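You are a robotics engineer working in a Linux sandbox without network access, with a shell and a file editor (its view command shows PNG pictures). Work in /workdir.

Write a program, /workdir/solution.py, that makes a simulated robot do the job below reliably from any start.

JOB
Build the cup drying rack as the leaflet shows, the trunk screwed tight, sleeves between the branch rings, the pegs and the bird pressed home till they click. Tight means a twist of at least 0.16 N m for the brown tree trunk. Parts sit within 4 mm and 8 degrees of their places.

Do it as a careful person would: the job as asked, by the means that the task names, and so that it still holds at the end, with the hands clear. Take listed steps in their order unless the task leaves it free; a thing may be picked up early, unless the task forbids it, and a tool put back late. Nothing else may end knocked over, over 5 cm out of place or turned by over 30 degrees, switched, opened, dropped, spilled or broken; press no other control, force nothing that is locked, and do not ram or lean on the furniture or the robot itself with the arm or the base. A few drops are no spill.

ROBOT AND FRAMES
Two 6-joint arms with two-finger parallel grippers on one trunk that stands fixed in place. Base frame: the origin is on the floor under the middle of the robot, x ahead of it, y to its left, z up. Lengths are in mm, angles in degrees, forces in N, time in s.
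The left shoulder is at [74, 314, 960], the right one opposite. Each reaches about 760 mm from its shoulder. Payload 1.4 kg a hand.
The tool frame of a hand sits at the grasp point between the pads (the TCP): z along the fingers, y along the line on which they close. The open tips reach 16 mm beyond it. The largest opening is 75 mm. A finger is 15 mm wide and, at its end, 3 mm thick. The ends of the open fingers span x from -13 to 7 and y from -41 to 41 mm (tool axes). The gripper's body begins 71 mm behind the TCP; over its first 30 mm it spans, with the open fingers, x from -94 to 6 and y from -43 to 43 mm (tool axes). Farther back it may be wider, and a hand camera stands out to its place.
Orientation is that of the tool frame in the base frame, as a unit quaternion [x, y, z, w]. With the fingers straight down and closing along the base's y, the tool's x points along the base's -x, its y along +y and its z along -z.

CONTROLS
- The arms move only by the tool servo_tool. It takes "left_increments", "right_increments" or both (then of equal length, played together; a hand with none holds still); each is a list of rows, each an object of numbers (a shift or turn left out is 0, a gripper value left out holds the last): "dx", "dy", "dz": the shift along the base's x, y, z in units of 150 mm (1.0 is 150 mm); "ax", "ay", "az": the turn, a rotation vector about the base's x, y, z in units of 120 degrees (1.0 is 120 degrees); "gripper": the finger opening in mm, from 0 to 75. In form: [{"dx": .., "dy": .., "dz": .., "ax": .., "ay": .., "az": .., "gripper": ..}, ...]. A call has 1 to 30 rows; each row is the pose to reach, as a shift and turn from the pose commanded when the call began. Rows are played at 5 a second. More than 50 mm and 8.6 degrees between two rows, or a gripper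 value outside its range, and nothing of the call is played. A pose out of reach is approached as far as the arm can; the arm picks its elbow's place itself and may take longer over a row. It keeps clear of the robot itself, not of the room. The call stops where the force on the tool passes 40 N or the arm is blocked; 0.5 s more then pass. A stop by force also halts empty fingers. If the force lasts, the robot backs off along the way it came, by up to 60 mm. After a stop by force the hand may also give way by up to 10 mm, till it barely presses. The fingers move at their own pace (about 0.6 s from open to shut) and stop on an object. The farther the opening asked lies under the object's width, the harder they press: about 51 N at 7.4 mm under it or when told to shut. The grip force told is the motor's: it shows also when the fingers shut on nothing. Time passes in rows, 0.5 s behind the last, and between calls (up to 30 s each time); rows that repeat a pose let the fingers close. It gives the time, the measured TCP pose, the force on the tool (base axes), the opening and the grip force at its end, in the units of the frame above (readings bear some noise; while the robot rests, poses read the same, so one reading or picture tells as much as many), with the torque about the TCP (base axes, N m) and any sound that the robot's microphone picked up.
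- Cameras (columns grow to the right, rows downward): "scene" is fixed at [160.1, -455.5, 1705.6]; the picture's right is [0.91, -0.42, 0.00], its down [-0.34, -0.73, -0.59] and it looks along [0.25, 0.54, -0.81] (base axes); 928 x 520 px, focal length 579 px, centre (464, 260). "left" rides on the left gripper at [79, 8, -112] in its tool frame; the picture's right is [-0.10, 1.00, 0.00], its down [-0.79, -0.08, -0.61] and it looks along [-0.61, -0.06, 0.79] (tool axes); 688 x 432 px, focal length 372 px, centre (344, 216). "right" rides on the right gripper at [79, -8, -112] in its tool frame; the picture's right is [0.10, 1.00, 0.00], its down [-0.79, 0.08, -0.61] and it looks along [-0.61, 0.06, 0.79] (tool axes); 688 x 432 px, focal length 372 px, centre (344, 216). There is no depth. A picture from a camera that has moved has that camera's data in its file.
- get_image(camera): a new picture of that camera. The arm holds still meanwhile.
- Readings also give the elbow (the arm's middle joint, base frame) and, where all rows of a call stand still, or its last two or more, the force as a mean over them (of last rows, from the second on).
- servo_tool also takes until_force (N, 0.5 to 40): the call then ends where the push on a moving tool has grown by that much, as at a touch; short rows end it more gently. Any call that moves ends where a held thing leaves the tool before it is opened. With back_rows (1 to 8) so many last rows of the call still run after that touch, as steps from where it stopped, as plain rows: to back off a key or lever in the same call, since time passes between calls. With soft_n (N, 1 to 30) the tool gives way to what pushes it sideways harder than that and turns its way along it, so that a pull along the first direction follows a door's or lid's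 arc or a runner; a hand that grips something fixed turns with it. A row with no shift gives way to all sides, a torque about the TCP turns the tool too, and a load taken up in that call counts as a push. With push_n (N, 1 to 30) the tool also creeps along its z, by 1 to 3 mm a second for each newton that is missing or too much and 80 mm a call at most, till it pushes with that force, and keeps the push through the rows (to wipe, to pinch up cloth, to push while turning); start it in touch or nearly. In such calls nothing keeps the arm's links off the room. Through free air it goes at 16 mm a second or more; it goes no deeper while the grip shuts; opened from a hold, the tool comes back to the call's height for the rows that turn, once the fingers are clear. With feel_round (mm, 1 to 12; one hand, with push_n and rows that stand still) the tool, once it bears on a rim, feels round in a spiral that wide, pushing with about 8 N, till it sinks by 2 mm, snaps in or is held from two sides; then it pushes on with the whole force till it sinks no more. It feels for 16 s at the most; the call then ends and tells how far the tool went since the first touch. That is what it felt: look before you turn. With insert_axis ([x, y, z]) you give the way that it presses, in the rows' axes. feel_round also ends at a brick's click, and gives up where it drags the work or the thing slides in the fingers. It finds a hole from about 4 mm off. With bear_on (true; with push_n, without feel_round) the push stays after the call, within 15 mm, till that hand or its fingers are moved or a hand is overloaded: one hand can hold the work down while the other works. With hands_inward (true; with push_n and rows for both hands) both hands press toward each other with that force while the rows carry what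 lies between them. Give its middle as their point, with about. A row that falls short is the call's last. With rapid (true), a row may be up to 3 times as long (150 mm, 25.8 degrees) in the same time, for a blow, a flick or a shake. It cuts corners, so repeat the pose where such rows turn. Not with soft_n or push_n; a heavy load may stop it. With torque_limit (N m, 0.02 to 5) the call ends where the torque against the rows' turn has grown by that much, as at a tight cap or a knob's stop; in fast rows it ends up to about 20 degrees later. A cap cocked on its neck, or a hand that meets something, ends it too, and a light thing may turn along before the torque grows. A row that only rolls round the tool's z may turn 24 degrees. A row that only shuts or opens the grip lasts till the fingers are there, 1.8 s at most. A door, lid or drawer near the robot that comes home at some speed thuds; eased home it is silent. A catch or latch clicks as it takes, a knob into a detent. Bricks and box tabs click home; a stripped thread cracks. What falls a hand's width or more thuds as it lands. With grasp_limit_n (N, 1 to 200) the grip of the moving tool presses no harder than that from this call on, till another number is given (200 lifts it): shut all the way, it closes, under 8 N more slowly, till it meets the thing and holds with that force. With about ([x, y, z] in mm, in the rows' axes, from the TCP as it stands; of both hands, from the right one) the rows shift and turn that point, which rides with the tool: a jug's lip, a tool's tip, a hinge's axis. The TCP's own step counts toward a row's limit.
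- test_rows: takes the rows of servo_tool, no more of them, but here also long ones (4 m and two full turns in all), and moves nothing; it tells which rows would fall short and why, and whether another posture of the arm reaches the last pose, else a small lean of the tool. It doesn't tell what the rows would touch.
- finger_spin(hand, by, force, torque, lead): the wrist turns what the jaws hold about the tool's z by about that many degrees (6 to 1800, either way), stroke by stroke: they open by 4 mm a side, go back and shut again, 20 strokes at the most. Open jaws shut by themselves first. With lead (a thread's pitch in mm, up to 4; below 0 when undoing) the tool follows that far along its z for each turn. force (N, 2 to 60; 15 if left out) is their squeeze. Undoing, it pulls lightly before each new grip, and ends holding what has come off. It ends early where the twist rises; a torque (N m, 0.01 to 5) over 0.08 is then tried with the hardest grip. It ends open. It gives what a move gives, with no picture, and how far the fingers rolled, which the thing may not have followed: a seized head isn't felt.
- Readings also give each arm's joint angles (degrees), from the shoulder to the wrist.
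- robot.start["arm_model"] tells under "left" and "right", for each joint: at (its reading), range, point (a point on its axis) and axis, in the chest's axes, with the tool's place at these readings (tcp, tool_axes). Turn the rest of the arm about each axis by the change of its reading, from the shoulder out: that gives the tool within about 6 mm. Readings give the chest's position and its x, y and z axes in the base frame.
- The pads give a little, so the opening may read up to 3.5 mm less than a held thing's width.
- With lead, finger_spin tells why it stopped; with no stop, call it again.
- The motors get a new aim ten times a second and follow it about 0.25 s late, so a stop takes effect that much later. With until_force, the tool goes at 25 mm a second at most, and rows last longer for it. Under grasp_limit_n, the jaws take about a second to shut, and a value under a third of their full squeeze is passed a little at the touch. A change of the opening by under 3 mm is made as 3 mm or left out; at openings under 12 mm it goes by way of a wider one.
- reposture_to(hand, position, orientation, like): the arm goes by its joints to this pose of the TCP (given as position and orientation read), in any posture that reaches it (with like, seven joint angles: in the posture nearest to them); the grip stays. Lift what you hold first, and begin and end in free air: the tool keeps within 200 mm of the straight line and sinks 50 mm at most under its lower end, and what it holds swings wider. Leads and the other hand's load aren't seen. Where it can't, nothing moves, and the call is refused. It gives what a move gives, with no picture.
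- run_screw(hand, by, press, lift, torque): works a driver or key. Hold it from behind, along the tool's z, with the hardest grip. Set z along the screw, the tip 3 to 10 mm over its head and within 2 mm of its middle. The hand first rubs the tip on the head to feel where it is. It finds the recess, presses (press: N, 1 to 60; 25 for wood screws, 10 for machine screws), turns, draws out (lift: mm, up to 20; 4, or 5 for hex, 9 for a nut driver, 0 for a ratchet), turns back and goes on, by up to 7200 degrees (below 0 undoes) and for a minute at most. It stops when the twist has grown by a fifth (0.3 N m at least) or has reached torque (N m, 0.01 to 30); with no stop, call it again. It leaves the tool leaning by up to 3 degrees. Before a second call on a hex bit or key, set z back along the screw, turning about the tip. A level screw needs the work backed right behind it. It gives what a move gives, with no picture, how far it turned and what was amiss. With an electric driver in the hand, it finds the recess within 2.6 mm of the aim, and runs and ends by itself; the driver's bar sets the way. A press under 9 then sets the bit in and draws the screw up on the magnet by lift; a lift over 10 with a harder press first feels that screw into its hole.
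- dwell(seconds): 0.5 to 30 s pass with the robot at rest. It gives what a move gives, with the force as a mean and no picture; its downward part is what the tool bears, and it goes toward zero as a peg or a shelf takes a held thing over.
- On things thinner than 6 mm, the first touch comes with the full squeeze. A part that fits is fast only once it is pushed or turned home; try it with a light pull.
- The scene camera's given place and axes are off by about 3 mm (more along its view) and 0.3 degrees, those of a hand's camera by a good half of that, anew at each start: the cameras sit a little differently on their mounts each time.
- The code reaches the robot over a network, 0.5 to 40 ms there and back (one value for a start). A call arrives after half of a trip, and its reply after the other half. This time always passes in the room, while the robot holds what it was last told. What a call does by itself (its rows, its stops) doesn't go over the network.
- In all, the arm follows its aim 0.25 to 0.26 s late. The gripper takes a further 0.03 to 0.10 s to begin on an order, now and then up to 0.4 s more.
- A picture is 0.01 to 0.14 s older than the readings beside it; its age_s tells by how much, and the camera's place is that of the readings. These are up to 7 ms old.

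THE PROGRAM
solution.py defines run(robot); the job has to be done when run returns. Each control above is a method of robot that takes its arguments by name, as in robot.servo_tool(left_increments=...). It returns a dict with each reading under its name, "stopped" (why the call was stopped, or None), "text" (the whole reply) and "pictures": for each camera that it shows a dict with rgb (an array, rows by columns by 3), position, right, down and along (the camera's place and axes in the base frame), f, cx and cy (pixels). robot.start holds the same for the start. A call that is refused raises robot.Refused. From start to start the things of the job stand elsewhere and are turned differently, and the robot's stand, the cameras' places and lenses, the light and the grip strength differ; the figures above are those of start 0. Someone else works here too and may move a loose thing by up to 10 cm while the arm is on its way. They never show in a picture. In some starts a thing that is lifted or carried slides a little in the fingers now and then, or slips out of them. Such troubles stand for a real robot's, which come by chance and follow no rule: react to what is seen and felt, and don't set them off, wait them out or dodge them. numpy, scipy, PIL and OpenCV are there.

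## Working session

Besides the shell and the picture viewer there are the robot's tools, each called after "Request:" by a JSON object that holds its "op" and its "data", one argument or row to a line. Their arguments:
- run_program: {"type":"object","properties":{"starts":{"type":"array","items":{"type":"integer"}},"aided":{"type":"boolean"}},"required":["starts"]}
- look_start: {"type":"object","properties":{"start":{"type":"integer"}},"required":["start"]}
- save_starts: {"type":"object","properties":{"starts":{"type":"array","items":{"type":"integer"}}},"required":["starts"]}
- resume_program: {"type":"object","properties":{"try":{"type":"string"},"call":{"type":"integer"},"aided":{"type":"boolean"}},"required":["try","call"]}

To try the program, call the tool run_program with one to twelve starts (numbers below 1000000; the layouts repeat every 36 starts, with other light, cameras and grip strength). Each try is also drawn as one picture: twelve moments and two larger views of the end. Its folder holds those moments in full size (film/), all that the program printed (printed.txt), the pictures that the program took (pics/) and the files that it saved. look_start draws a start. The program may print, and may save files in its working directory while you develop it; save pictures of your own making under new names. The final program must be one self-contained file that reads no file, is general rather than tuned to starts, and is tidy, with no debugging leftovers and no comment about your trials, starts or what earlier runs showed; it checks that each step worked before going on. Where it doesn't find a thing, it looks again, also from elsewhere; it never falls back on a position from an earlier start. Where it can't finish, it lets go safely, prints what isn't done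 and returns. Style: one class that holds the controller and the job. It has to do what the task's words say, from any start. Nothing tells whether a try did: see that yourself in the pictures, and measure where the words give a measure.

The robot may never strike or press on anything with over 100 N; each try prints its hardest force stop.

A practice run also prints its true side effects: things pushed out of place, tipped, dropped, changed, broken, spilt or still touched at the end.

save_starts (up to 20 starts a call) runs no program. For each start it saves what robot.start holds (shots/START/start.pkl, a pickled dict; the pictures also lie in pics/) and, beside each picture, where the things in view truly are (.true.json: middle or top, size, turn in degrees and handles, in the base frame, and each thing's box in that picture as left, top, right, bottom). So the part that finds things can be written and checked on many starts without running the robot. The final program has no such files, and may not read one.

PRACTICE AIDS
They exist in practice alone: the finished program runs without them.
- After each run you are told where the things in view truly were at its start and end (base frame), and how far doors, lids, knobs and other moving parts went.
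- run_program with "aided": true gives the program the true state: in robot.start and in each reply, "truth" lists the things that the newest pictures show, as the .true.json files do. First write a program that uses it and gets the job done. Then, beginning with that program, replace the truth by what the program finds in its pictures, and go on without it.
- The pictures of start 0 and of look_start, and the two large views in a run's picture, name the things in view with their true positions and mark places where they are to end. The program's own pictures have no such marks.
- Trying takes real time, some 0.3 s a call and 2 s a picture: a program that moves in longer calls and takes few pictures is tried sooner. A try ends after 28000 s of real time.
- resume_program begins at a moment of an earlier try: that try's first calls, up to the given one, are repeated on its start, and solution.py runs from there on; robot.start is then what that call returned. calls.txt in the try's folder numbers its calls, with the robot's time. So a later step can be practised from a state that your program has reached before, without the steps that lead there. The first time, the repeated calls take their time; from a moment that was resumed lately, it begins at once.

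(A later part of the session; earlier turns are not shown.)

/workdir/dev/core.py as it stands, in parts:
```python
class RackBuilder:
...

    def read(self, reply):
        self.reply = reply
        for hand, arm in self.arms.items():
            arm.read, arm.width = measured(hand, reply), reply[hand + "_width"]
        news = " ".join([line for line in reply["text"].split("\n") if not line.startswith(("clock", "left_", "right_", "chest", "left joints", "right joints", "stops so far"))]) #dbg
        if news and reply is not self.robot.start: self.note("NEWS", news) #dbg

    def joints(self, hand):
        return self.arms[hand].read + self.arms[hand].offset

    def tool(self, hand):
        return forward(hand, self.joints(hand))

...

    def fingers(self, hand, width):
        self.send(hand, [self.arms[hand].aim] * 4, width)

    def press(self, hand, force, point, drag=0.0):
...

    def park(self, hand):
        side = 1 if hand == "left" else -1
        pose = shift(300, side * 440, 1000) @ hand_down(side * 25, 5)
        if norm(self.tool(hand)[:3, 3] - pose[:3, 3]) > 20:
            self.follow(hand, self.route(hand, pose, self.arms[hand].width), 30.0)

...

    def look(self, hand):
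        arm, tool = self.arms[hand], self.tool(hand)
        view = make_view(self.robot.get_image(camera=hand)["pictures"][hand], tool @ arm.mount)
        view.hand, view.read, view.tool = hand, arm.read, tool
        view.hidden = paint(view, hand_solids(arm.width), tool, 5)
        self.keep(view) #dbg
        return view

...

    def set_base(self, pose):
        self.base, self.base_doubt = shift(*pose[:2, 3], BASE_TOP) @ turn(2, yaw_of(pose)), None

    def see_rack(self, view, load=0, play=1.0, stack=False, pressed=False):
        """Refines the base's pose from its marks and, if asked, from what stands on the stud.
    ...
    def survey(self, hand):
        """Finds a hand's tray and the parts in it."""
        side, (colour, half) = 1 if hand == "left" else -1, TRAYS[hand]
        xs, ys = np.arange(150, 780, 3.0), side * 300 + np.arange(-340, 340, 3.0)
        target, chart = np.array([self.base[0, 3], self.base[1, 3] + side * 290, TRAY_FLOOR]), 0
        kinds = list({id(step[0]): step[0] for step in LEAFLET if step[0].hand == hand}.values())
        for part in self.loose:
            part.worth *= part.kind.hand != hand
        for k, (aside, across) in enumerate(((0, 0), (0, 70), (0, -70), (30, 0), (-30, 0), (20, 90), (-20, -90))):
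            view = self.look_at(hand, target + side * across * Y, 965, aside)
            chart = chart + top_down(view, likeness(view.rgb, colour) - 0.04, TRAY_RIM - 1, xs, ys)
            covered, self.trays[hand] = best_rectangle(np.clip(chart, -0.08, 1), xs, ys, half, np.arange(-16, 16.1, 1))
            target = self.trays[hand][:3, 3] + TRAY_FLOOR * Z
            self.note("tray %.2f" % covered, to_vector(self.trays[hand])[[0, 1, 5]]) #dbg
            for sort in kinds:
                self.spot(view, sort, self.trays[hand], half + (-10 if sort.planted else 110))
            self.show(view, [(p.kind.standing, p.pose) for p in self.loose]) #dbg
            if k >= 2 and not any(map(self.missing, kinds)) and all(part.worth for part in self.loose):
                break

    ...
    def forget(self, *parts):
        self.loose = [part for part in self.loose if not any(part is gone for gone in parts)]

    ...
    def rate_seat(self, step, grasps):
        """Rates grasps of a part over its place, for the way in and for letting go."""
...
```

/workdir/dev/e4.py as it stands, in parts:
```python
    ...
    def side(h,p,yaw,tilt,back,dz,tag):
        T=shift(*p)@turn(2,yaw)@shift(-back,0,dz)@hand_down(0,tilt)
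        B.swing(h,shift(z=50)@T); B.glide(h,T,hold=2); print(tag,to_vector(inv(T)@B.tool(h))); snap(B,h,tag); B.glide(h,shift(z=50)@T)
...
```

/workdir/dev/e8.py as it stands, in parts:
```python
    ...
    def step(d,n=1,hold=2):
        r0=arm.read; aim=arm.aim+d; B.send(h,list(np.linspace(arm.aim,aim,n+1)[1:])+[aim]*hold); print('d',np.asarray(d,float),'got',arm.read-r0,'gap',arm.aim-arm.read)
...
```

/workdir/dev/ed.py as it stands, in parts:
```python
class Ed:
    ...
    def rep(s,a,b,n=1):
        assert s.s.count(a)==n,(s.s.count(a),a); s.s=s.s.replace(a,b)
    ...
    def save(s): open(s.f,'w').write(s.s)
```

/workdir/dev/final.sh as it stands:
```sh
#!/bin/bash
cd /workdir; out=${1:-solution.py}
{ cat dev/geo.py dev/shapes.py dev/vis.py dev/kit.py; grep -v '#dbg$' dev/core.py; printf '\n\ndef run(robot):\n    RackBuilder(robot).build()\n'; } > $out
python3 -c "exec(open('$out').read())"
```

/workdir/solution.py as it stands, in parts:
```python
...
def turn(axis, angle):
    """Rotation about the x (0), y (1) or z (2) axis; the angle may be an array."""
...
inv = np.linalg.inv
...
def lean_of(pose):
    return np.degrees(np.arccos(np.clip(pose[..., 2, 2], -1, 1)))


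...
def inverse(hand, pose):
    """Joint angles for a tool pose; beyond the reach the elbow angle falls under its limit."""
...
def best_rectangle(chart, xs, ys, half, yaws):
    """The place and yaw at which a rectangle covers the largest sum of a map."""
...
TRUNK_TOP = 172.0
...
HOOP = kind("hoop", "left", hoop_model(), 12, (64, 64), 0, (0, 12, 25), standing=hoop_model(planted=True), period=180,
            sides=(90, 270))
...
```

```bash
cd /workdir && sed -n 421,800p dev/core.py
```

```text
    def register(self, new):
        """Counts a part as loose, in the stead of those that were seen less well at its place or are too many."""
        rivals = [part for part in self.loose if norm((part.pose - new.pose)[:2, 3]) < 21]
        if not rivals and not self.missing(new.kind):
            rivals = sorted((part for part in self.loose if part.kind is new.kind), key=lambda part: part.worth)[:1]
        room = self.missing(new.kind) or any(part.kind is new.kind for part in rivals)
        if room and all(part.worth < new.worth for part in rivals):
            self.forget(*rivals)
            self.loose.append(new)

    def forget(self, *parts):
        self.loose = [part for part in self.loose if not any(part is gone for gone in parts)]

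    def search(self, sort, near):
        """Looks for a part round a place, then all over the table."""
        side = 1 if sort.hand == "left" else -1
        tray, base = self.trays[sort.hand][:3, 3], self.base[:3, 3]
        places = (near, near + 60 * Y, near - 60 * Y, tray + side * 60 * Y, (tray + base) / 2, base)
        for place, aside in zip(places, (0, 30, -30, 0, 0, 0)):
            view = self.look_at(sort.hand, np.append(place[:2], TRAY_FLOOR), 940, aside)
            self.spot(view, sort, shift(self.far / 2 + 100), (self.far / 2 - 70, 640))
            self.show(view, [(p.kind.standing, p.pose) for p in self.loose]) #dbg
            if not self.missing(sort):
                return

    # ------------------------------------------------------------ the base

    def work_place(self):
        """Where the base can be turned between the trays, and how it must stand for both arms to reach all of it."""
        middle = min(tray[0, 3] for tray in self.trays.values())
        x, y = (grid.ravel() for grid in np.meshgrid(middle + np.arange(-80, 100, 5.0), np.arange(-200, 260, 2.0)))
        spots = shift(x, y, BASE_TOP)
        gaps = np.min([norm(np.maximum(np.abs((inv(self.trays[hand]) @ spots)[:, :2, 3]) - TRAYS[hand][1], 0), axis=1)
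                       for hand in HANDS], axis=0) - 160
        near = np.abs(x - np.minimum(390, 385 + 0.5 * y))
        spot = spots[np.argmax(np.minimum(gaps, 20) - 0.01 * np.abs(y - 30) - 0.4 * near)]
        self.note("gap", gaps.max()) #dbg
        bearings = [bearing(spot[:3, 3] - ARM_FOOT[hand]) for hand in HANDS]
        return spot @ turn(2, np.mean(bearings) + 45)

    def bring_base(self, near=12.0, aligned=7.0):
        """Slides the base to the work place, unless it stands that near to it and is that well aligned."""
        goal, left = self.work_place(), []
        while len(left) < 3 or left[-1] < left[-3] - 10:
            away, angle = goal[:3, 3] - self.base[:3, 3], wrap(yaw_of(goal) - yaw_of(self.base))
            self.note("base off", away, angle) #dbg
            if norm(away) < near and abs(angle) < aligned:
                return
            left.append(norm(away) + abs(angle))
            shifts = np.linspace(0, 1, 2 + int(norm(away) / 15)) if norm(away) > 5 else np.zeros(1)
            turns = np.linspace(0, angle, 2 + int(abs(angle) / 8))[1:] if abs(angle) > 3 else np.zeros(0)
            way = shift(*np.outer(away, shifts)) @ self.base
            if not self.haul(np.concatenate([way, way[-1] @ turn(2, turns)])):
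                return
            self.find_base(self.active)

    def haul(self, way):
        """Spreads the fingers in the well and slides the base along as much of a way as one grip allows, if any."""
        yaw, tilt = (grid.ravel() for grid in np.meshgrid(np.arange(0, 360, 12.0), (5.0, 15.0, 25.0, 35.0)))
        holds = shift(*WELL, -5) @ hand_down(yaw, tilt) @ shift(z=-10)
        points, plans = self.obstacles(rack=False)[::3], []
        for hand in (hand for hand in HANDS if not self.holds(hand)):
            margins = np.full((len(way), len(holds)), -1.0)
            margins[0] = self.margin(hand, way[0] @ holds, 32, self.obstacles(), lifts=(0, 40), up=50)
            for k in range(1, len(way)):
                live = margins[k - 1] > 4
                ahead = self.margin(hand, way[k] @ holds[live], 32, points, up=40)
                margins[k, live] = np.minimum(margins[k - 1, live], ahead)
            steps = (margins > 4).sum(0)
            least = margins[steps - 1, np.arange(len(holds))]
            worth = steps + np.minimum(least, 12) / 6 - tilt / 30 + (hand == self.active)
            plans.append((worth.max(), hand, holds[worth.argmax()], steps[worth.argmax()]))
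        _, hand, hold, steps = max(plans, key=lambda plan: plan[0])
        self.note("haul", hand, steps, "of", len(way), "tilt %.0f" % (180 - lean_of(hold))) #dbg
        if steps < 2:
            return False
        self.travel(hand, shift(z=45) @ self.base @ hold, grip=12)
        if not self.see_rack(self.look(hand), play=3) or norm(self.base[:2, 3] - way[0][:2, 3]) > 12:
            return True
        path = []
        for before, pose in zip(way, way[1:steps]):
            move = np.append(pose[:3, 3] - before[:3, 3], 85 * np.radians(to_vector(inv(before) @ pose)[5]))
            move, joints = move / norm(move), inverse(hand, pose @ hold)
            path.append(joints + yield_under(hand, joints, inv(hold)[:3, 3], 3.5 * move[:3] - 2 * Z, 0.33 * move[3]))
        self.glide(hand, shift(z=15) @ self.base @ hold)
        self.glide(hand, self.base @ hold, 5)
        try:
            self.fingers(hand, 50)
            if self.arms[hand].width < 40:
                self.follow(hand, path, 14, free=False)
                self.ease(hand)
                self.set_base(self.tool(hand) @ inv(hold))
                self.note("hauled, off by", to_vector(inv(way[steps - 1]) @ self.tool(hand) @ inv(hold)).round(1)) #dbg
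        finally:
            self.fingers(hand, 12)
        self.rise(hand, 45)
        return True

    # ------------------------------------------------------------ taking a part

    def rate(self, sort, frame, grasps, widths, points, lifts):
        """The margins of grasps of a part that stands in a frame, and how much they are worth."""
        margins = self.margin(sort.hand, frame @ grasps, widths, points, lifts, max(lifts))
        joints = inverse(sort.hand, frame @ grasps)
        strain = np.abs(joints[..., 4:]).sum(-1) + 6 * np.maximum(54 - joints[..., 2], 0)
        worth = 2 * np.minimum(margins, 1.5) + np.minimum(margins, 4) + 0.15 * np.minimum(margins, 10)
        return np.array([margins, worth - 0.006 * strain])

    def rate_stand(self, sort, frame, grasps, but=None):
        """Rates grasps of a loose part, for taking it up or standing it down."""
        return self.rate(sort, frame, grasps, (sort.thick - 8, sort.thick + sort.gap), self.obstacles(but), (0, 20, 45))

    def rate_seat(self, step, grasps):
        """Rates grasps of a part over its place, for the way in and for letting go."""
        sort, place, entry, seat = step
        low = max(seat, entry - 30)
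        frame, points = self.base @ shift(*place, low), self.obstacles()
        rating = self.rate(sort, frame, grasps, (sort.thick + 2, sort.thick + 9), points, (0, 15, entry + 25 - low))
        if sort.slant:
            leaning = shift(z=entry - low) @ slanted(grasps, sort.slant) @ grasps
            rating = np.minimum(rating, self.rate(sort, frame, leaning, sort.thick, points, (0, 15)))
        return rating

    def plan_grasp(self, part, step):
        """The hand's pose on a part, in the part's frame, that suits both where it stands and where it goes."""
        sort = part.kind
        here, there = np.full((2, 2) + sort.fits.shape[1:], -50.0)
        grasps, fits = sort.grasps[0], sort.fits[0]
        here[:, fits] = self.rate_stand(sort, part.pose, grasps[fits], part)
        there[:, fits] = self.rate_seat(step, grasps[fits])
        there = best_spin(sort, there)
        blind = sort.blind[0]
        if sort is TRUNK:
            there[0] = np.where(blind > 0, np.minimum(there[0], 2 - blind / 8), there[0])
        there[1] += sort.merit[0] - (blind > 0) * (1.2 + blind / 30)
        best = np.unravel_index((here[1] + there[1]).argmax(), fits.shape)
        return SimpleNamespace(part=part, grasp=grasps[best], worth=here[1][best] + there[1][best],
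                               margin=min(here[0][best], there[0][best]), there=there)

    def better_place(self, part):
        """A place in the open from which a part is easy to take."""
        sort, foot = part.kind, ARM_FOOT[part.kind.hand]
        if sort is TRUNK:
            return self.base @ shift(*CLEARING)
        x, y = (grid.ravel() for grid in np.meshgrid(np.arange(-110, 111, 10.0), np.arange(-80, 81, 10.0)))
        spots = apply(self.trays[sort.hand], np.column_stack([x, y, np.full(len(x), TRAY_FLOOR)]))
        free = cKDTree(self.obstacles(part)[:, :2]).query(spots[:, :2])[0]
        return shift(*spots[np.argmax(np.minimum(free, 60) - 0.1 * np.abs(norm((spots - foot)[:, :2], axis=1) - 400))])

    def plan_detour(self, plan):
        """How to take a part and stand it elsewhere, so that it can be taken anew as its place needs."""
        part, sort, rest = plan.part, plan.part.kind, self.better_place(plan.part)
        here = np.full((2,) + sort.fits.shape, -50.0)
        here[:, sort.fits] = self.rate_stand(sort, part.pose, sort.grasps[sort.fits], part)
        midway, detours = self.rate_stand(sort, rest, sort.grasps, part), []
        for spin in range(0, sort.period, 15):
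            turned = np.roll(midway, -spin // 5, axis=-1)
            down = best_spin(sort, turned)
            first, second = (here[1] + down[1] + sort.merit).argmax(), (turned[1, 0] + plan.there[1]).argmax()
            stages = ((here, first), (down, first), (turned, second), (plan.there, second))
            margins, worths = np.transpose([rating.reshape(2, -1)[:, k] for rating, k in stages])
            detours.append(SimpleNamespace(grasp=sort.grasps.reshape(-1, 4, 4)[first], rest=rest @ turn(2, spin),
                                           worth=worths.sum() + sort.merit.flat[first], margin=margins.min()))
        return max(detours, key=lambda detour: detour.worth)

    def fetch(self, step):
        """Takes a part for a step. One that can't be held as its place needs is first stood somewhere better."""
        sort = step[0]
        if not any(part.kind is sort for part in self.loose):
            self.search(sort, self.trays[sort.hand][:3, 3])
        parts = [part for part in self.loose if part.kind is sort]
        in_the_way = [part for part in parts if self.floor_under(part.pose[:3, 3]) == BASE_TOP]
        if not parts:
            raise RuntimeError(f"no {sort.name} was found")
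        plan = max((self.plan_grasp(part, step) for part in in_the_way or parts), key=lambda plan: plan.worth)
        self.note("plan", sort.name, plan.part.pose[:3, 3].round(), "worth %.1f margin %.1f" % (plan.worth, plan.margin)) #dbg
        for _ in range(2):
            if plan.margin >= 2 or sort.planted or in_the_way and self.seated:
                break
            detour = self.plan_detour(plan)
            self.note("detour margin %.1f" % detour.margin, to_vector(detour.rest)[[0, 1, 5]].round()) #dbg
            if detour.margin < plan.margin + 0.8:
                break
            self.take(plan.part, detour.grasp)
            plan = self.plan_grasp(self.set_down(detour.rest), step)
            self.note("plan worth %.1f margin %.1f" % (plan.worth, plan.margin)) #dbg
        self.take(plan.part, plan.grasp)

    def take(self, part, grasp):
        """Picks up a part and measures how it lies in the fingers."""
        sort = part.kind
        hand, arm = sort.hand, self.arms[sort.hand]
        self.note("take", sort.name, part.pose[:3, 3].round(), "tilt %.0f z %.0f" % (180 - lean_of(grasp), grasp[2, 3]), inverse(hand, part.pose @ grasp).round()) #dbg
        self.travel(hand, shift(z=40) @ part.pose @ grasp, grip=sort.thick + sort.gap)
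        view = self.look(hand)
        found = see_standing(view, sort, part.pose)
        self.note("  seen %.2f/%d" % (found.share, found.count), to_vector(inv(part.pose) @ found.pose).round(1)); self.show(view, [(sort.standing, found.pose)]) #dbg
        if found.share < 0.6 or found.count < 30:
            self.forget(part)
            self.rise(hand, 60)
            self.survey(hand)
            if self.missing(sort):
                self.search(sort, part.pose[:3, 3])
            raise RuntimeError(f"the {sort.name} was not where it had been")
        part.pose = found.pose
        self.glide(hand, shift(z=12) @ part.pose @ grasp)
        self.settle(hand, part.pose @ grasp)
        tool = self.tool(hand)
        self.fingers(hand, 0)
        self.note("  grip %.1f" % arm.width, "off", to_vector(inv(part.pose @ grasp) @ tool).round(1), "moved", to_vector(inv(tool) @ self.tool(hand))[:3].round(1)) #dbg
        if not sort.thick - 2.7 < arm.width < sort.thick + 2.5:
            self.fingers(hand, sort.thick + sort.gap)
            self.rise(hand, 45)
            raise RuntimeError(f"the fingers missed the {sort.name}")
        self.forget(part)
        lie = inv(tool) @ part.pose
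        lie[1, 3] -= apply(lie, grasp[2, 3] * Z)[1]  # the fingers have centred it
        doubt = summed(found.doubt, spread((0.5, 1.5, 0.5), (1.2, 0.5, 1.5), inv(lie)))
        self.held = SimpleNamespace(kind=sort, hand=hand, origin=part.pose, grasp=lie, prior=lie, doubt=doubt,
                                    bias=np.zeros(3), share=1.0, tried=False)
        self.rise(hand, 18, pace=5)
        self.rise(hand, 22 + self.height_to_clear(part.pose))
        self.see_held(self.look(hand))
        self.note("  lifted", self.text2); self.show(self.view, self.items2) #dbg

    def height_to_clear(self, pose):
        """How far a part that is on the trunk must rise to come off it."""
        place = (inv(self.base) @ pose)[:3, 3]
        return max(0.0, TRUNK_TOP - place[2]) if self.seated and norm(place[:2] - STUD) < 9 else 0.0

    def set_down(self, rest):
        """Stands the held part on a level place and lets go of it."""
        held, sort, hand = self.held, self.held.kind, self.held.hand
        grasps = turn(2, np.arange(0, 360, sort.period)) @ inv(held.grasp)
        pose = rest @ grasps[self.rate_stand(sort, rest, grasps)[1].argmax()]
        self.travel(hand, shift(z=25) @ pose)
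        self.glide(hand, shift(z=8) @ pose)
        self.glide(hand, shift(z=-4) @ pose, 3, free=False)
        self.ease(hand)
        part = SimpleNamespace(kind=sort, pose=upright(self.tool(hand) @ held.grasp), worth=0.5)
        self.note("  set down", part.pose[:3, 3].round(1), rest[:3, 3].round(1)) #dbg
        part.pose[2, 3] = rest[2, 3]
        self.fingers(hand, sort.thick + sort.gap)
        self.held = None
        self.loose.append(part)
        if sort is not TRUNK:
            self.rise(hand, 35)
        return part

    def see_held(self, view):
        """Measures anew how the part lies in the fingers; it may have slid between the pads. Gives what it hides."""
        held, shape = self.held, self.held.kind.shape
        if self.arms[held.hand].width < held.kind.thick - 4.5:
            raise RuntimeError(f"the {held.kind.name} slipped out")
        pads, pose = inv(held.prior), view.tool @ held.prior
        hidden = self.cover(view, self.in_front(view, pose))
        sunk = shape.points[apply(inv(self.base) @ pose, shape.points)[:, 2] < -1]
        if len(sunk):
            hidden |= paint(view, [sunk], pose, 2)
        last = fit(view, shape, view.tool @ shift(*-held.bias) @ held.grasp, 0.3 * held.doubt, hidden)
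        found = fit(view, shape, pose, held.doubt, hidden)
        found = first = last if last.score > found.score + 0.02 else found
        self.text2 = "held %.2f/%d" % (found.share, found.count) #dbg
        play = summed(spread((1.2, 0.5, 1.2), (0.5, 1.5, 1), pads), spread(0, (0, 0, 1.5)))
        if first.share < max(0.7, held.share - 0.11):
            doubt = summed(spread((4, 0.7, 4), (0.7, 5, 1), pads), spread(0, (0, 0, 3)))
            slides = [shift(z=z) for z in (0, -7, 7, -14, 14)]
            slides += [pads @ turn(1, angle) @ held.prior for angle in (-12, 12, -24, 24)]
            if held.kind.period in (90, 360):
                slides += [turn(2, spin) for spin in (-8, 8, -16, 16, -24, 24)]
            for slide in slides:
                slid = fit(view, shape, fit(view, shape, pose @ slide, doubt, hidden, draws=2500).pose, play, hidden)
                gain = min(0.22, max(0.1, (1 - first.share) / 2))
                if slid.share > max(first.share + gain, found.share, 0.5) and slid.count > first.count:
                    found = slid
                if found.share > 0.92:
                    break
            self.text2 += " w%.2f" % found.share #dbg
            held.share = found.share
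        held.share = max(held.share * (held.share < 1), found.share)
        if found is not first:
            held.prior, held.doubt, held.bias = inv(view.tool) @ found.pose, play, np.zeros(3)
            self.text2 += " SLID" #dbg
        self.text2 += " by %s" % to_vector(inv(view.tool @ held.grasp) @ found.pose).round(1); self.items2 = [(shape, found.pose)]; self.view = view #dbg
        if found.share > 0.4:
            held.grasp = shift(*held.bias) @ inv(view.tool) @ found.pose
        return paint(view, shape.solids, view.tool @ held.grasp, 3)

    def set_depth(self, above):
        """Moves the held part's estimate along the camera's ray, as it seemed that far above what it rests on."""
        held = self.held
        ray = held.grasp[:3, 3] - self.arms[held.hand].mount[:3, 3]
        fall = -(inv(self.base) @ self.tool(held.hand))[2, :3] @ ray
        change = ray * np.clip(above, -4, 4) / fall
        held.grasp, held.bias = shift(*change) @ held.grasp, held.bias + change

    # ------------------------------------------------------------ putting it in

    def watch(self, entry, play=1.0, pressed=False):
        """Sees the held part and the rack in one picture; gives the part's pose on the base, and if that is sure."""
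        view = self.look(self.held.hand)
        load, stack = self.see_held(view), entry == TRUNK_TOP
        sure = self.see_rack(view, load, play, stack, pressed) or self.see_rack(view, load, 6, stack, pressed)
        pose = inv(self.base) @ view.tool @ self.held.grasp
        self.note("    at", pose[:3, 3].round(1), "lean %.1f" % lean_of(pose), self.text2, self.text); self.show(view, self.items + self.items2) #dbg
        return pose, sure

    def landing(self, goal):
        """Where the held part would come down if only the shoulder moved.

        Gives the miss in x, y and yaw, the steps of the wrist that mend it, and the shoulder's step.
        """
        hand, grasp = self.held.hand, self.held.grasp
        pose, slopes = self.tool(hand) @ grasp, jacobian(hand, self.joints(hand), grasp[:3, 3])
        way = np.append(goal[:3, 3] - pose[:3, 3], to_vector(goal @ inv(pose))[5])
        steps = np.linalg.solve(slopes[[0, 1, 2, 5]][:, [1, 3, 4, 5]], way)
        miss = np.append(way[:2] - slopes[:2, 1] * way[2] / slopes[2, 1], way[3])
        return miss, np.append(np.zeros(3), steps[1:]), steps[0]

    def nudge(self, hand, steps, use):
        """Turns some wrist joints a little. A joint sticks and has play, so it backs off and comes in from one side."""
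        arm = self.arms[hand]
        target = arm.read + steps
        arm.rest = np.where(use, target + 0.3 * arm.fine, arm.rest)
        back, final = np.where(use, target - arm.lag - 1.0, arm.rest), np.where(use, target + arm.fine, arm.rest)
        self.send(hand, [*stepped(hand, arm.aim, back, 40, 7), back, final, final])
        arm.fine += 0.3 * np.clip(target - arm.read, -1, 1) * use
        self.trace.append((np.where(use, arm.read - target, np.nan)[3:]).round(1).tolist()) #dbg

    def line_up(self, goal, tolerance):
        """Nudges the wrist till the part would come down on the goal; gives how far it moved the part."""
        hand, moved = self.held.hand, None
        twist = {5: 6.0, 180: 0.7}.get(self.held.kind.period, 2.0)
        self.trace = [] #dbg
        for count in range(16):
            miss, steps, _ = self.landing(goal)
            moved = norm(miss[:2]) if moved is None else moved
            if norm(miss[:2]) < tolerance + 0.03 * count and abs(miss[2]) < twist or count == 15:
                self.note("      lined up in", count, miss.round(1), "from %.1f" % moved, self.trace) #dbg
                break
            slopes = jacobian(hand, self.joints(hand), self.held.grasp[:3, 3])
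            effect = np.abs(steps) * np.hypot(norm(slopes[:2], axis=0) / tolerance, slopes[5] / twist)
            self.nudge(hand, steps, effect >= min(0.6, effect.max()))
        return moved

    def approach(self, step):
        """Brings the held part near its place; gives the pose on the base at which it is to enter."""
        sort, place, entry, seat = step
        hand = sort.hand
        spins = turn(2, np.arange(0, 360, sort.period))
        margins, worth = self.rate_seat(step, spins @ inv(self.held.grasp))
        goal = shift(*place, entry) @ spins[worth.argmax()]
        tool = self.base @ goal @ inv(self.held.grasp)
        self.note("  enter margin %.1f" % margins[worth.argmax()], inverse(hand, tool).round()) #dbg
        self.set_base(self.base)
        # From a little behind, the camera sees more of the base.
        firsts = shift(*apply(turn(2, yaw_of(tool)), np.outer((40, 20, 0), X)).T) @ shift(z=28) @ tool
        load = apply(firsts @ self.held.grasp, sort.shape.points[::4])
        gaps = cKDTree(self.obstacles()).query(load)[0].min(1)
        gaps = np.minimum(gaps - 5, self.margin(hand, firsts, sort.thick, self.obstacles()))
        self.travel(hand, firsts[np.argmax(np.append(gaps[:-1], 9) > 8) if entry < TRUNK_TOP else -1])
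        if not self.watch(entry, 3)[1]:
            self.held.tried = False
            raise RuntimeError("the base was not where it had been")
        return goal

    def land(self, goal, aside):
        """Lines the held part up over a pose on the base, or aside of it, and lowers it with the shoulder alone."""
        hand, arm, slant, entry = self.held.hand, self.arms[self.held.hand], self.held.kind.slant, goal[2, 3]
        grasp = inv(self.held.grasp)
        offset = apply(turn(2, yaw_of(grasp)), (aside[0] - 0.2 * slant, aside[1], 0))
        goal = goal @ shift(*offset) @ slanted(grasp, slant)
        hover, near = 12.0 if entry == TRUNK_TOP else 8.0, False
        for _ in range(5):
            if not near:
                for height, pace in ((hover + 7, 10), (hover, 4)):
                    self.glide(hand, self.base @ shift(z=height) @ goal @ inv(self.held.grasp), pace)
                arm.rest = arm.read + 0.25 * np.clip(arm.aim - arm.read, -arm.lag, arm.lag)
                self.trace = [] #dbg
                self.nudge(hand, self.landing(self.base @ goal)[1], np.arange(6) > 2)
```

```bash
cd /workdir && sed -n 801,1160p dev/core.py
```

```text
            pose, sure = self.watch(entry, 1.5)
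            if not sure:
                raise RuntimeError("the base was lost from sight")
            above = pose[2, 3] - entry
            near = above > 3.5 and lean_of(inv(goal) @ pose) < 4 and norm((pose - goal)[:2, 3]) < 12
            hover += np.clip(7 - above, 0, 8) * (above <= 3.5)
            if near and self.line_up(self.base @ goal, 0.55) < 3:
                break
        if not near:
            raise RuntimeError(f"the {self.held.kind.name} could not be lined up")
        drop = self.landing(self.base @ goal)[2] + arm.read[1] - arm.rest[1]
        dips = [0, 1.0, *np.linspace(1.2, 2.5 + drop, 6), 2.5 + drop]
        self.send(hand, arm.rest + np.outer(dips, SHOULDER_ONLY))
        self.note("      dropped", (inv(self.base) @ self.tool(hand) @ self.held.grasp)[:3, 3].round(1)) #dbg

    def sweep(self, start):
        """Drags a part that has landed that far from its place lightly across it; gives whether it caught."""
        hand, foot = self.held.hand, self.held.grasp[:3, 3]
        first = apply(self.tool(hand), foot)
        for drag in np.arange(1.0, 2.9, 0.3):
            self.press(hand, 1, foot, -np.sign(start) * drag)
            moved = norm((apply(self.tool(hand), foot) - first)[:2])
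            self.trace.append(round(float(moved), 1)) #dbg
            if moved > abs(start) + 9:
                return False
        return True

    def sinks(self, step):
        """Presses on a part that has landed; gives whether it has gone in. A part that snaps is pressed home."""
        sort, place, entry, seat = step
        held = self.held
        grasp, prior, foot = held.grasp, held.prior, held.grasp[:3, 3]
        for force in (11, 18, 23, 27) if sort.snaps else (6, 9):
            self.press(held.hand, force, foot)
            if self.clicked:
                self.ease(held.hand)
            if self.clicked:
                return True
            if force > 11:
                if force > 20 and heights.max() > -4.5:
                    break
                continue
            pose, sure = self.watch(entry, 3, pressed=True)
            # The height by the grasp as it was is the surer one: a part in a hole is hard to see.
            heights = np.array([pose[2, 3], (pose @ inv(held.grasp) @ grasp)[2, 3]]) - entry
            if not sort.snaps and heights.max() < -4.5 and norm(pose[:2, 3] - place) < 5:
                return True
            if sure and heights.min() > -1.2:
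                break
        if sure and held.prior is prior and abs(heights[0]) < (6 if sort.snaps else 3.5):
            self.set_depth(heights[0])
        return False

    def enter(self, step, goal):
        """Lands the held part on its place till it has gone in."""
        sort, hand = step[0], step[0].hand
        for aside in PROBES if sort.snaps or sort.slant else SWEEPS:
            self.land(goal, aside)
            unloaded, caught = self.base, True
            self.trace = [] #dbg
            if sort.slant:
                self.press(hand, 3, self.held.grasp[:3, 3], drag=2.5)
                self.stand_up(3, 1.5)
            elif abs(aside[0]) >= 3:
                caught = self.sweep(aside[0])
            else:
                self.press(hand, 3, self.held.grasp[:3, 3])
            caught = caught and self.sinks(step)
            self.note("  IN" if caught else "  MISS", sort.name, "attempt", aside, self.trace) #dbg
            self.base, self.base_doubt = unloaded, None
            if caught:
                return
            self.ease(hand)
        raise RuntimeError(f"the {sort.name} would not go in")

    def stand_up(self, force, drag):
        """Turns the held part upright about its foot, which goes on pressing down and towards the camera's side."""
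        hand, grasp = self.held.hand, self.held.grasp
        pose = self.tool(hand) @ grasp
        push = apply(turn(2, yaw_of(self.tool(hand))), (drag, 0, -force))
        path = inverse(hand, between(pose, upright(pose), np.linspace(0, 1, 7)[1:]) @ inv(grasp))
        self.follow(hand, [joints + yield_under(hand, joints, grasp[:3, 3], push) for joints in path], 9, free=False)

    def push_home(self, step, goal):
        """Takes the part, which has gone in, the rest of the way."""
        sort, place, entry, seat = step
        hand, grasp = sort.hand, self.held.grasp
        if entry == TRUNK_TOP and not sort.snaps:
            levels = np.arange(entry - 12, seat + 0.5, -2.0)
            poses = self.base @ shift(z=levels - entry) @ goal @ inv(grasp)
            clear = self.clearance(hand, poses, sort.thick + 9, self.obstacles()) > 2.5
            self.ease(hand)
            self.glide(hand, poses[max(0, np.argmin(np.append(clear, False)) - 1)], 6, free=False)
            self.note("    lowered to", (inv(self.base) @ self.tool(hand) @ grasp)[:3, 3].round(1), "want", levels[max(0, np.argmin(np.append(clear, False)) - 1)], self.reply[hand + "_ft_force"]) #dbg
        elif not sort.snaps:
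            self.press(hand, 6, grasp[:3, 3])
        self.ease(hand)

    def let_go(self, step):
        """Opens the fingers and counts the part as seated."""
        sort, place, entry, seat = step
        pose = self.tool(sort.hand) @ self.held.grasp
        if sort is HOOP:
            self.free_hoop(pose)
        else:
            self.fingers(sort.hand, sort.thick + (sort.gap if sort is TRUNK else 9))
        self.held = None
        yaw = yaw_of(inv(self.base) @ pose)
        self.seated.append(SimpleNamespace(kind=sort, seat=shift(*place, seat) @ turn(2, yaw)))

    def free_hoop(self, pose):
        """Lets go of a hoop gently. If it tips in the play of its holes, the fingers stand it up again."""
        for widths in ((14, 21), (0, 14, 21), (0, 14, 21), (0, 14, 21)):
            for width in widths:
                self.fingers(HOOP.hand, width)
            found = fit(self.look(HOOP.hand), HOOP.standing, pose, spread(1, (0.3, 3, 0.3)), draws=3000)
            self.note("  freed %.2f/%d lean %.1f" % (found.share, found.count, lean_of(inv(self.base) @ found.pose))) #dbg
            if found.share < 0.6 or lean_of(inv(self.base) @ found.pose) < 2.3:
                return

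    def inspect(self, view, step):
        """The pose on the base in which a picture shows the part that was put in last, or None."""
        sort, place, entry, seat = step
        part = self.seated.pop()
        self.see_rack(view, paint(view, sort.standing.solids, self.base @ part.seat, 8), 2, stack=entry == TRUNK_TOP)
        hidden, best = self.cover(view, self.in_front(view, self.base @ part.seat), 2), None
        self.seated.append(part)
        for height in np.arange(0, entry - seat + 1, 8.0):
            for spin in (0, -12, 12, -26, 26) if sort.period == 90 else (0,):
                found = fit(view, sort.standing, self.base @ shift(z=height) @ part.seat @ turn(2, spin),
                            spread((0.6, 0.6, 2.5), (1.5, 1.5, min(4, sort.period / 20))), hidden, draws=3000)
                if best is None or found.share > best.share + 0.08:
                    best = found
                if best.share > 0.75:
                    break
            if best.share > 0.55:
                break
        pose = inv(self.base) @ best.pose
        self.note("  CHECK", sort.name, "%.2f/%d" % (best.share, best.count), (pose[:3, 3] - (*place, seat)).round(1), "lean %.1f yaw %.1f" % (lean_of(pose), wrap(yaw_of(pose), sort.period)), "click", self.clicked, self.text); self.show(view, self.items + [(sort.standing, best.pose)]) #dbg
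        return pose if best.share > 0.5 and best.count > 20 else None

    def check_seat(self, step):
        """Looks whether the part that was put in last sits as it should; if not, it counts as loose again."""
        sort, place, entry, seat = step
        part, faulty, fast = self.seated[-1], [], sort.snaps and self.clicked
        for aside in (None, 0, 35):
            if aside is None:
                view = self.look(sort.hand)
            else:
                view = self.look_at(sort.hand, apply(self.base, (*place, seat)), BASE_TOP + entry + 110, aside)
            pose = self.inspect(view, step)
            if pose is None:
                continue
            aligned = lean_of(pose) < 7 and abs(wrap(yaw_of(pose), sort.period)) < 6
            if fast == sort.snaps and pose[2, 3] < seat + 4.5 and aligned:
                part.seat = shift(*place, seat) @ turn(2, yaw_of(pose))
                return
            faulty.append(pose)
            if len(faulty) == 2 and not fast:
                self.seated.pop()
                self.loose.append(SimpleNamespace(kind=sort, pose=self.base @ pose, worth=1.0))
                raise RuntimeError(f"the {sort.name} does not sit right")
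        if not faulty and not fast:
            self.seated.pop()
            self.search(sort, self.base[:3, 3])
            if not self.missing(sort):
                raise RuntimeError(f"the {sort.name} came to stand elsewhere")
            self.seated.append(part)
        self.doubts.append(f"the {sort.name} was put in, but not seen to sit right")

    def holds_round_trunk(self):
        """The hand's poses on the trunk for the longest safe stroke, in the order of tightening."""
        tilt, yaw = np.meshgrid((25.0, 30.0, 35.0, 40.0), np.arange(170, -100, -6.0), indexing="ij")
        holds = shift(z=125) @ hand_down(yaw, tilt)
        axis = shift(*apply(self.base, (*STUD, 3)))
        margins = self.margin(TRUNK.hand, axis @ holds, 45, self.obstacles(self.seated[0]))
        worst = np.lib.stride_tricks.sliding_window_view(margins, 20, axis=1).min(-1)
        row, first = np.unravel_index(np.argmax(np.minimum(worst, 14) - tilt[:, :1] / 5), worst.shape)
        self.note("screw", tilt[row, 0], yaw[row, first], worst[row, first]) #dbg
        return holds[row, first:first + 20]

    def see_trunk(self):
        """Measures where the trunk stands and how far it still is from its seat."""
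        trunk, view = self.seated[0], self.look(TRUNK.hand)
        sure = self.see_rack(view, play=4)
        for play in (2, 7):
            found = fit(view, TRUNK.shape, self.base @ trunk.seat, spread((play, play, 1), (0.3, 0.3, 0)), draws=3000)
            if found.share > 0.6:
                break
        if found.share < 0.5:
            raise RuntimeError("the trunk was not seen on its stud")
        pose = inv(self.base) @ found.pose
        trunk.seat = shift(*STUD, np.clip(pose[2, 3], 0, 7))
        if norm(pose[:2, 3] - STUD) > 2.5:
            self.base, self.base_doubt = self.base @ shift(*(pose[:2, 3] - STUD)), None
        self.note("  trunk %.2f" % found.share, pose[:3, 3].round(1), "yaw %.1f" % yaw_of(self.base), self.text); self.show(view, self.items + [(TRUNK.shape, found.pose)]) if pose[2, 3] < 3 else 0 #dbg
        return pose[2, 3]

    def screw_trunk(self):
        """Turns the trunk down in strokes till the twist has risen above what tightness asks."""
        hand, trunk, every = TRUNK.hand, self.seated[0], self.holds_round_trunk()

        def axis():
            return shift(*(self.base @ trunk.seat)[:3, 3])

        def stroke(holds, sink=0.0, **options):
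            self.follow(hand, inverse(hand, shift(z=-sink) @ axis() @ holds), 25, **options)
            return self.reply[hand + "_moment"][2]

        def safe_holds():
            holds = every[self.margin(hand, axis() @ every, 45, self.obstacles(trunk)) > 4]
            if len(holds) < 6:
                raise RuntimeError("there is no room to turn the trunk")
            return holds

        holds = safe_holds()
        self.travel(hand, axis() @ holds[len(holds) // 2] @ shift(z=-60), grip=45)
        self.see_trunk()
        self.glide(hand, axis() @ holds[len(holds) // 2])
        try:
            stroke(holds[len(holds) // 2::-1])
            idle = np.mean([stroke(some) for some in np.array_split(holds, 3)])
            for _ in range(45):
                stroke(holds[::-1], grip=45, wait=3)
                height, holds = self.see_trunk(), safe_holds()
                self.glide(hand, axis() @ holds[0])
                self.fingers(hand, 0)
                for some in np.array_split(holds[1:], 3 if height < 3 else 1):
                    twist = stroke(some, 2.0 if height < 3 else 1.2, free=False) - idle
                    self.note("    twist %.2f w %.1f" % (twist, self.arms[hand].width), "idle %.2f" % idle, self.reply[hand + "_ft_force"]) #dbg
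                    self.firm += twist > TIGHT + 0.04 and height < 3
                    if self.firm >= 2:
                        trunk.seat = shift(*STUD, 0)
                        return
            raise RuntimeError("the trunk did not come tight")
        finally:
            self.ease(hand)
            self.fingers(hand, 45)
            self.glide(hand, self.tool(hand) @ shift(z=-45))
            self.rise(hand, 30)

    def put_in(self, step):
        """Puts a part in its place. One that is held from a failed try has most likely slid, and is taken anew."""
        sort = step[0]
        if self.held and self.held.tried and not sort.planted:
            self.set_down(self.better_place(self.held))
        if self.held is None:
            self.fetch(step)
        self.clicked, self.held.tried = False, True
        goal = self.approach(step)
        try:
            self.enter(step, goal)
            self.push_home(step, goal)
        except self.troubles:
            if not (sort.snaps and self.clicked):
                raise
        self.let_go(step)
        self.rise(sort.hand, 85 if sort is TRUNK else 32 if step[2] < TRUNK_TOP else 45)

    def install(self, index):
        """Does a step of the leaflet, or what is left of it."""
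        if len(self.seated) == index:
            self.put_in(LEAFLET[index])
        self.check_seat(LEAFLET[index])

    # ------------------------------------------------------------ the job

    def persist(self, action, *arguments):
        """Does something; after a trouble it gets clear, takes its bearings anew and tries again."""
        for count in range(6):
            try:
                if count:
                    self.recover(thorough=count in (2, 4))
                return action(*arguments)
            except self.troubles as trouble:
                self.note("TROUBLE", trouble); self.checkpoint("trouble") #dbg
                if not isinstance(trouble, RuntimeError): self.note("ODD", traceback.format_exc()[-700:]) #dbg
                if count == 5:
                    raise

    def back_off(self):
        """Lifts the working hand, with what it still holds, away from the work."""
        hand = self.active
        self.ease(hand)
        if self.held and self.arms[self.held.hand].width < self.held.kind.thick - 4.5:
            self.held = None
        self.rise(hand, 40 + (self.height_to_clear(self.tool(hand) @ self.held.grasp) if self.holds(hand) else 0))

    def recover(self, thorough):
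        """Backs off and looks where the base stands now; if thorough, also where the loose parts stand."""
        hand = self.active
        self.back_off()
        if self.trays:
            self.find_base(hand)
        if self.placed and thorough and not self.held:
            self.survey(hand)
        if self.placed and not any(part.kind is HOLDER for part in self.seated):
            self.bring_base(25, 12)

    def prepare(self):
        """Calibrates the arms, finds the parts, and brings the base within reach of both hands."""
        self.persist(self.calibrate)
        for hand in ("right", "left"):
            self.persist(self.survey, hand)
        self.far = max(tray[0, 3] for tray in self.trays.values()) + 165
        self.note("FOUND", len(self.loose), [(p.kind.name[:3], *p.pose[:2, 3].round().astype(int).tolist(), round(float(p.worth), 2)) for p in self.loose]); self.checkpoint("surveyed") #dbg
        self.persist(self.bring_base)
        self.placed = True

    def assemble(self):
        """Takes the leaflet's steps in their order."""
        for index, step in enumerate(LEAFLET):
            if index < len(self.seated) and self.firm >= 2 or index >= self.stop: continue #dbg
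            self.checkpoint("step %d" % len(self.seated)) #dbg
            self.persist(self.install, index)
            if step[0] is TRUNK:
                self.persist(self.screw_trunk)
                self.persist(self.find_base, TRUNK.hand)
                self.persist(self.bring_base, 25, 12)

    def withdraw(self):
        """Stands a part that is still held back in its tray, and takes both hands clear."""
        self.back_off()
        if self.held:
            sort = self.held.kind
            self.set_down(shift(z=4) @ upright(self.held.origin) if sort.planted else self.better_place(self.held))
        for hand in (self.active, OTHER[self.active]):
            self.park(hand)

    def report(self):
        """Prints what is not done, or not sure."""
        left = [step[0].name for step in LEAFLET[len(self.seated):]]
        if left:
            self.doubts.append("not put in: " + ", ".join(left))
        if self.firm < 2:
            self.doubts.append("the trunk is not screwed tight")
        print("Not done or not sure: " + "; ".join(self.doubts) if self.doubts else "The rack is built.")

    def build(self):
        """Does the job. Where it can't go on, it lets go safely and tells what is left."""
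        try:
            if self.trays: self.prepare = lambda: None if self.placed else (self.persist(self.bring_base), setattr(self, "placed", True)) #dbg
            self.prepare()
            self.assemble()
        except self.troubles as trouble:
            self.note("GAVE UP", len(self.seated), trouble) #dbg
            self.doubts.append(str(trouble))
        self.checkpoint("end") #dbg
        for _ in range(3):
            try:
                self.withdraw()
                break
            except self.troubles as trouble:
                print("Could not get clear at once:", trouble)
        self.report()
        score(self) #dbg
```

```bash
cd /workdir/dev && cp core.py core_053.py && cat ed.py && cat > /tmp/tidy.py <<'EOF'
exec(open('ed.py').read())
e=Ed('core.py')
e.rep('''            covered, self.trays[hand] = best_rectangle(np.clip(chart, -0.08, 1), xs, ys, half, np.arange(-16, 16.1, 1))
''','''            self.trays[hand] = best_rectangle(np.clip(chart, -0.08, 1), xs, ys, half, np.arange(-16, 16.1, 1))[1]
''')
e.rep('''self.note("tray %.2f" % covered, to_vector''','''self.note("tray", to_vector''')
e.rep('''        sort, place, entry, seat = step
        hand = sort.hand
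        spins = turn(2, np.arange(0, 360, sort.period))
        margins, worth = self.rate_seat(step, spins @ inv(self.held.grasp))
''','''        sort, place, entry, _ = step
        hand, spins = sort.hand, turn(2, np.arange(0, 360, sort.period))
        worth = self.rate_seat(step, spins @ inv(self.held.grasp))[1]
''')
e.rep('''self.note("  enter margin %.1f" % margins[worth.argmax()], inverse(hand, tool).round()) #dbg''','''self.note("  enter margin %.1f" % self.rate_seat(step, spins @ inv(self.held.grasp))[0][worth.argmax()], inverse(hand, tool).round()) #dbg''')
e.rep('''        sure = self.see_rack(view, play=4)
''','''        self.see_rack(view, play=4)
''')
e.rep('''        sort, place, entry, seat = step
        held = self.held
        grasp, prior, foot''','''        sort, place, entry, _ = step
        held = self.held
        grasp, prior, foot''')
e.rep('''        sort, place, entry, seat = step
        hand, grasp = sort.hand, self.held.grasp
        if entry == TRUNK_TOP''','''        sort, _, entry, seat = step
        hand, grasp = sort.hand, self.held.grasp
        if entry == TRUNK_TOP''')
e.rep('''        sort, place, entry, seat = step
        pose = self.tool(sort.hand) @ self.held.grasp
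        if sort is HOOP''','''        sort, place, _, seat = step
        pose = self.tool(sort.hand) @ self.held.grasp
        if sort is HOOP''')
e.rep('''        sort, place, entry, seat = step
        part = self.seated.pop()
''','''        sort, _, entry, seat = step
        place = step[1] #dbg
        part = self.seated.pop()
''')
e.rep('''        pose = inv(self.base) @ view.tool @ self.held.grasp
        self.note("    at", pose[:3, 3].round(1), "lean %.1f" % lean_of(pose), self.text2, self.text); self.show(view, self.items + self.items2) #dbg
        return pose, sure
''','''        pose = inv(self.base) @ view.tool @ self.held.grasp; self.note("    at", pose[:3, 3].round(1), "lean %.1f" % lean_of(pose), self.text2, self.text); self.show(view, self.items + self.items2) #dbg
        return inv(self.base) @ view.tool @ self.held.grasp, sure
''')
e.rep('''    def read(self, reply):
''','''    def read(self, reply):
        """Keeps the joint angles and finger openings that a reply tells."""
''')
e.rep('''    def joints(self, hand):
''','''    def joints(self, hand):
        """The joint angles as they truly are, by the calibration."""
''')
e.rep('''    def fingers(self, hand, width):
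''','''    def fingers(self, hand, width):
        """Opens or shuts the fingers with the arm at rest."""
''')
e.rep('''    def park(self, hand):
''','''    def park(self, hand):
        """Takes a hand up and out to its own side."""
''')
e.rep('''    def look(self, hand):
''','''    def look(self, hand):
        """Takes a picture with a hand's camera, and marks what the hand itself hides."""
''')
e.rep('''    def set_base(self, pose):
''','''    def set_base(self, pose):
        """Notes that the base stands level at a pose, which later pictures are free to correct."""
''')
e.rep('''    def forget(self, *parts):
''','''    def forget(self, *parts):
        """Strikes parts off the loose ones."""
''')
e.save()
EOF
python3 /tmp/tidy.py && cd .. && dev/final.sh && wc solution.py && awk 'length>120' solution.py; grep -n "dbg\|self.note\|self.show\|truth\|traceback\|checkpoint\|open(" solution.py; python3 -m pyflakes solution.py 2>&1 | head
```

```text
class Ed:
    def __init__(s,f): s.f='/workdir/dev/'+f; s.s=open(s.f).read()
    def rep(s,a,b,n=1):
        assert s.s.count(a)==n,(s.s.count(a),a); s.s=s.s.replace(a,b)
    def span(s,a,b,new):
        assert s.s.count(a)==1,(s.s.count(a),a)
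        i=s.s.index(a); j=s.s.index(b,i+1) if b else len(s.s); s.s=s.s[:i]+new+s.s[j:]
    def save(s): open(s.f,'w').write(s.s)
 1817 11905 97226 solution.py
python3.13: No module named pyflakes
```

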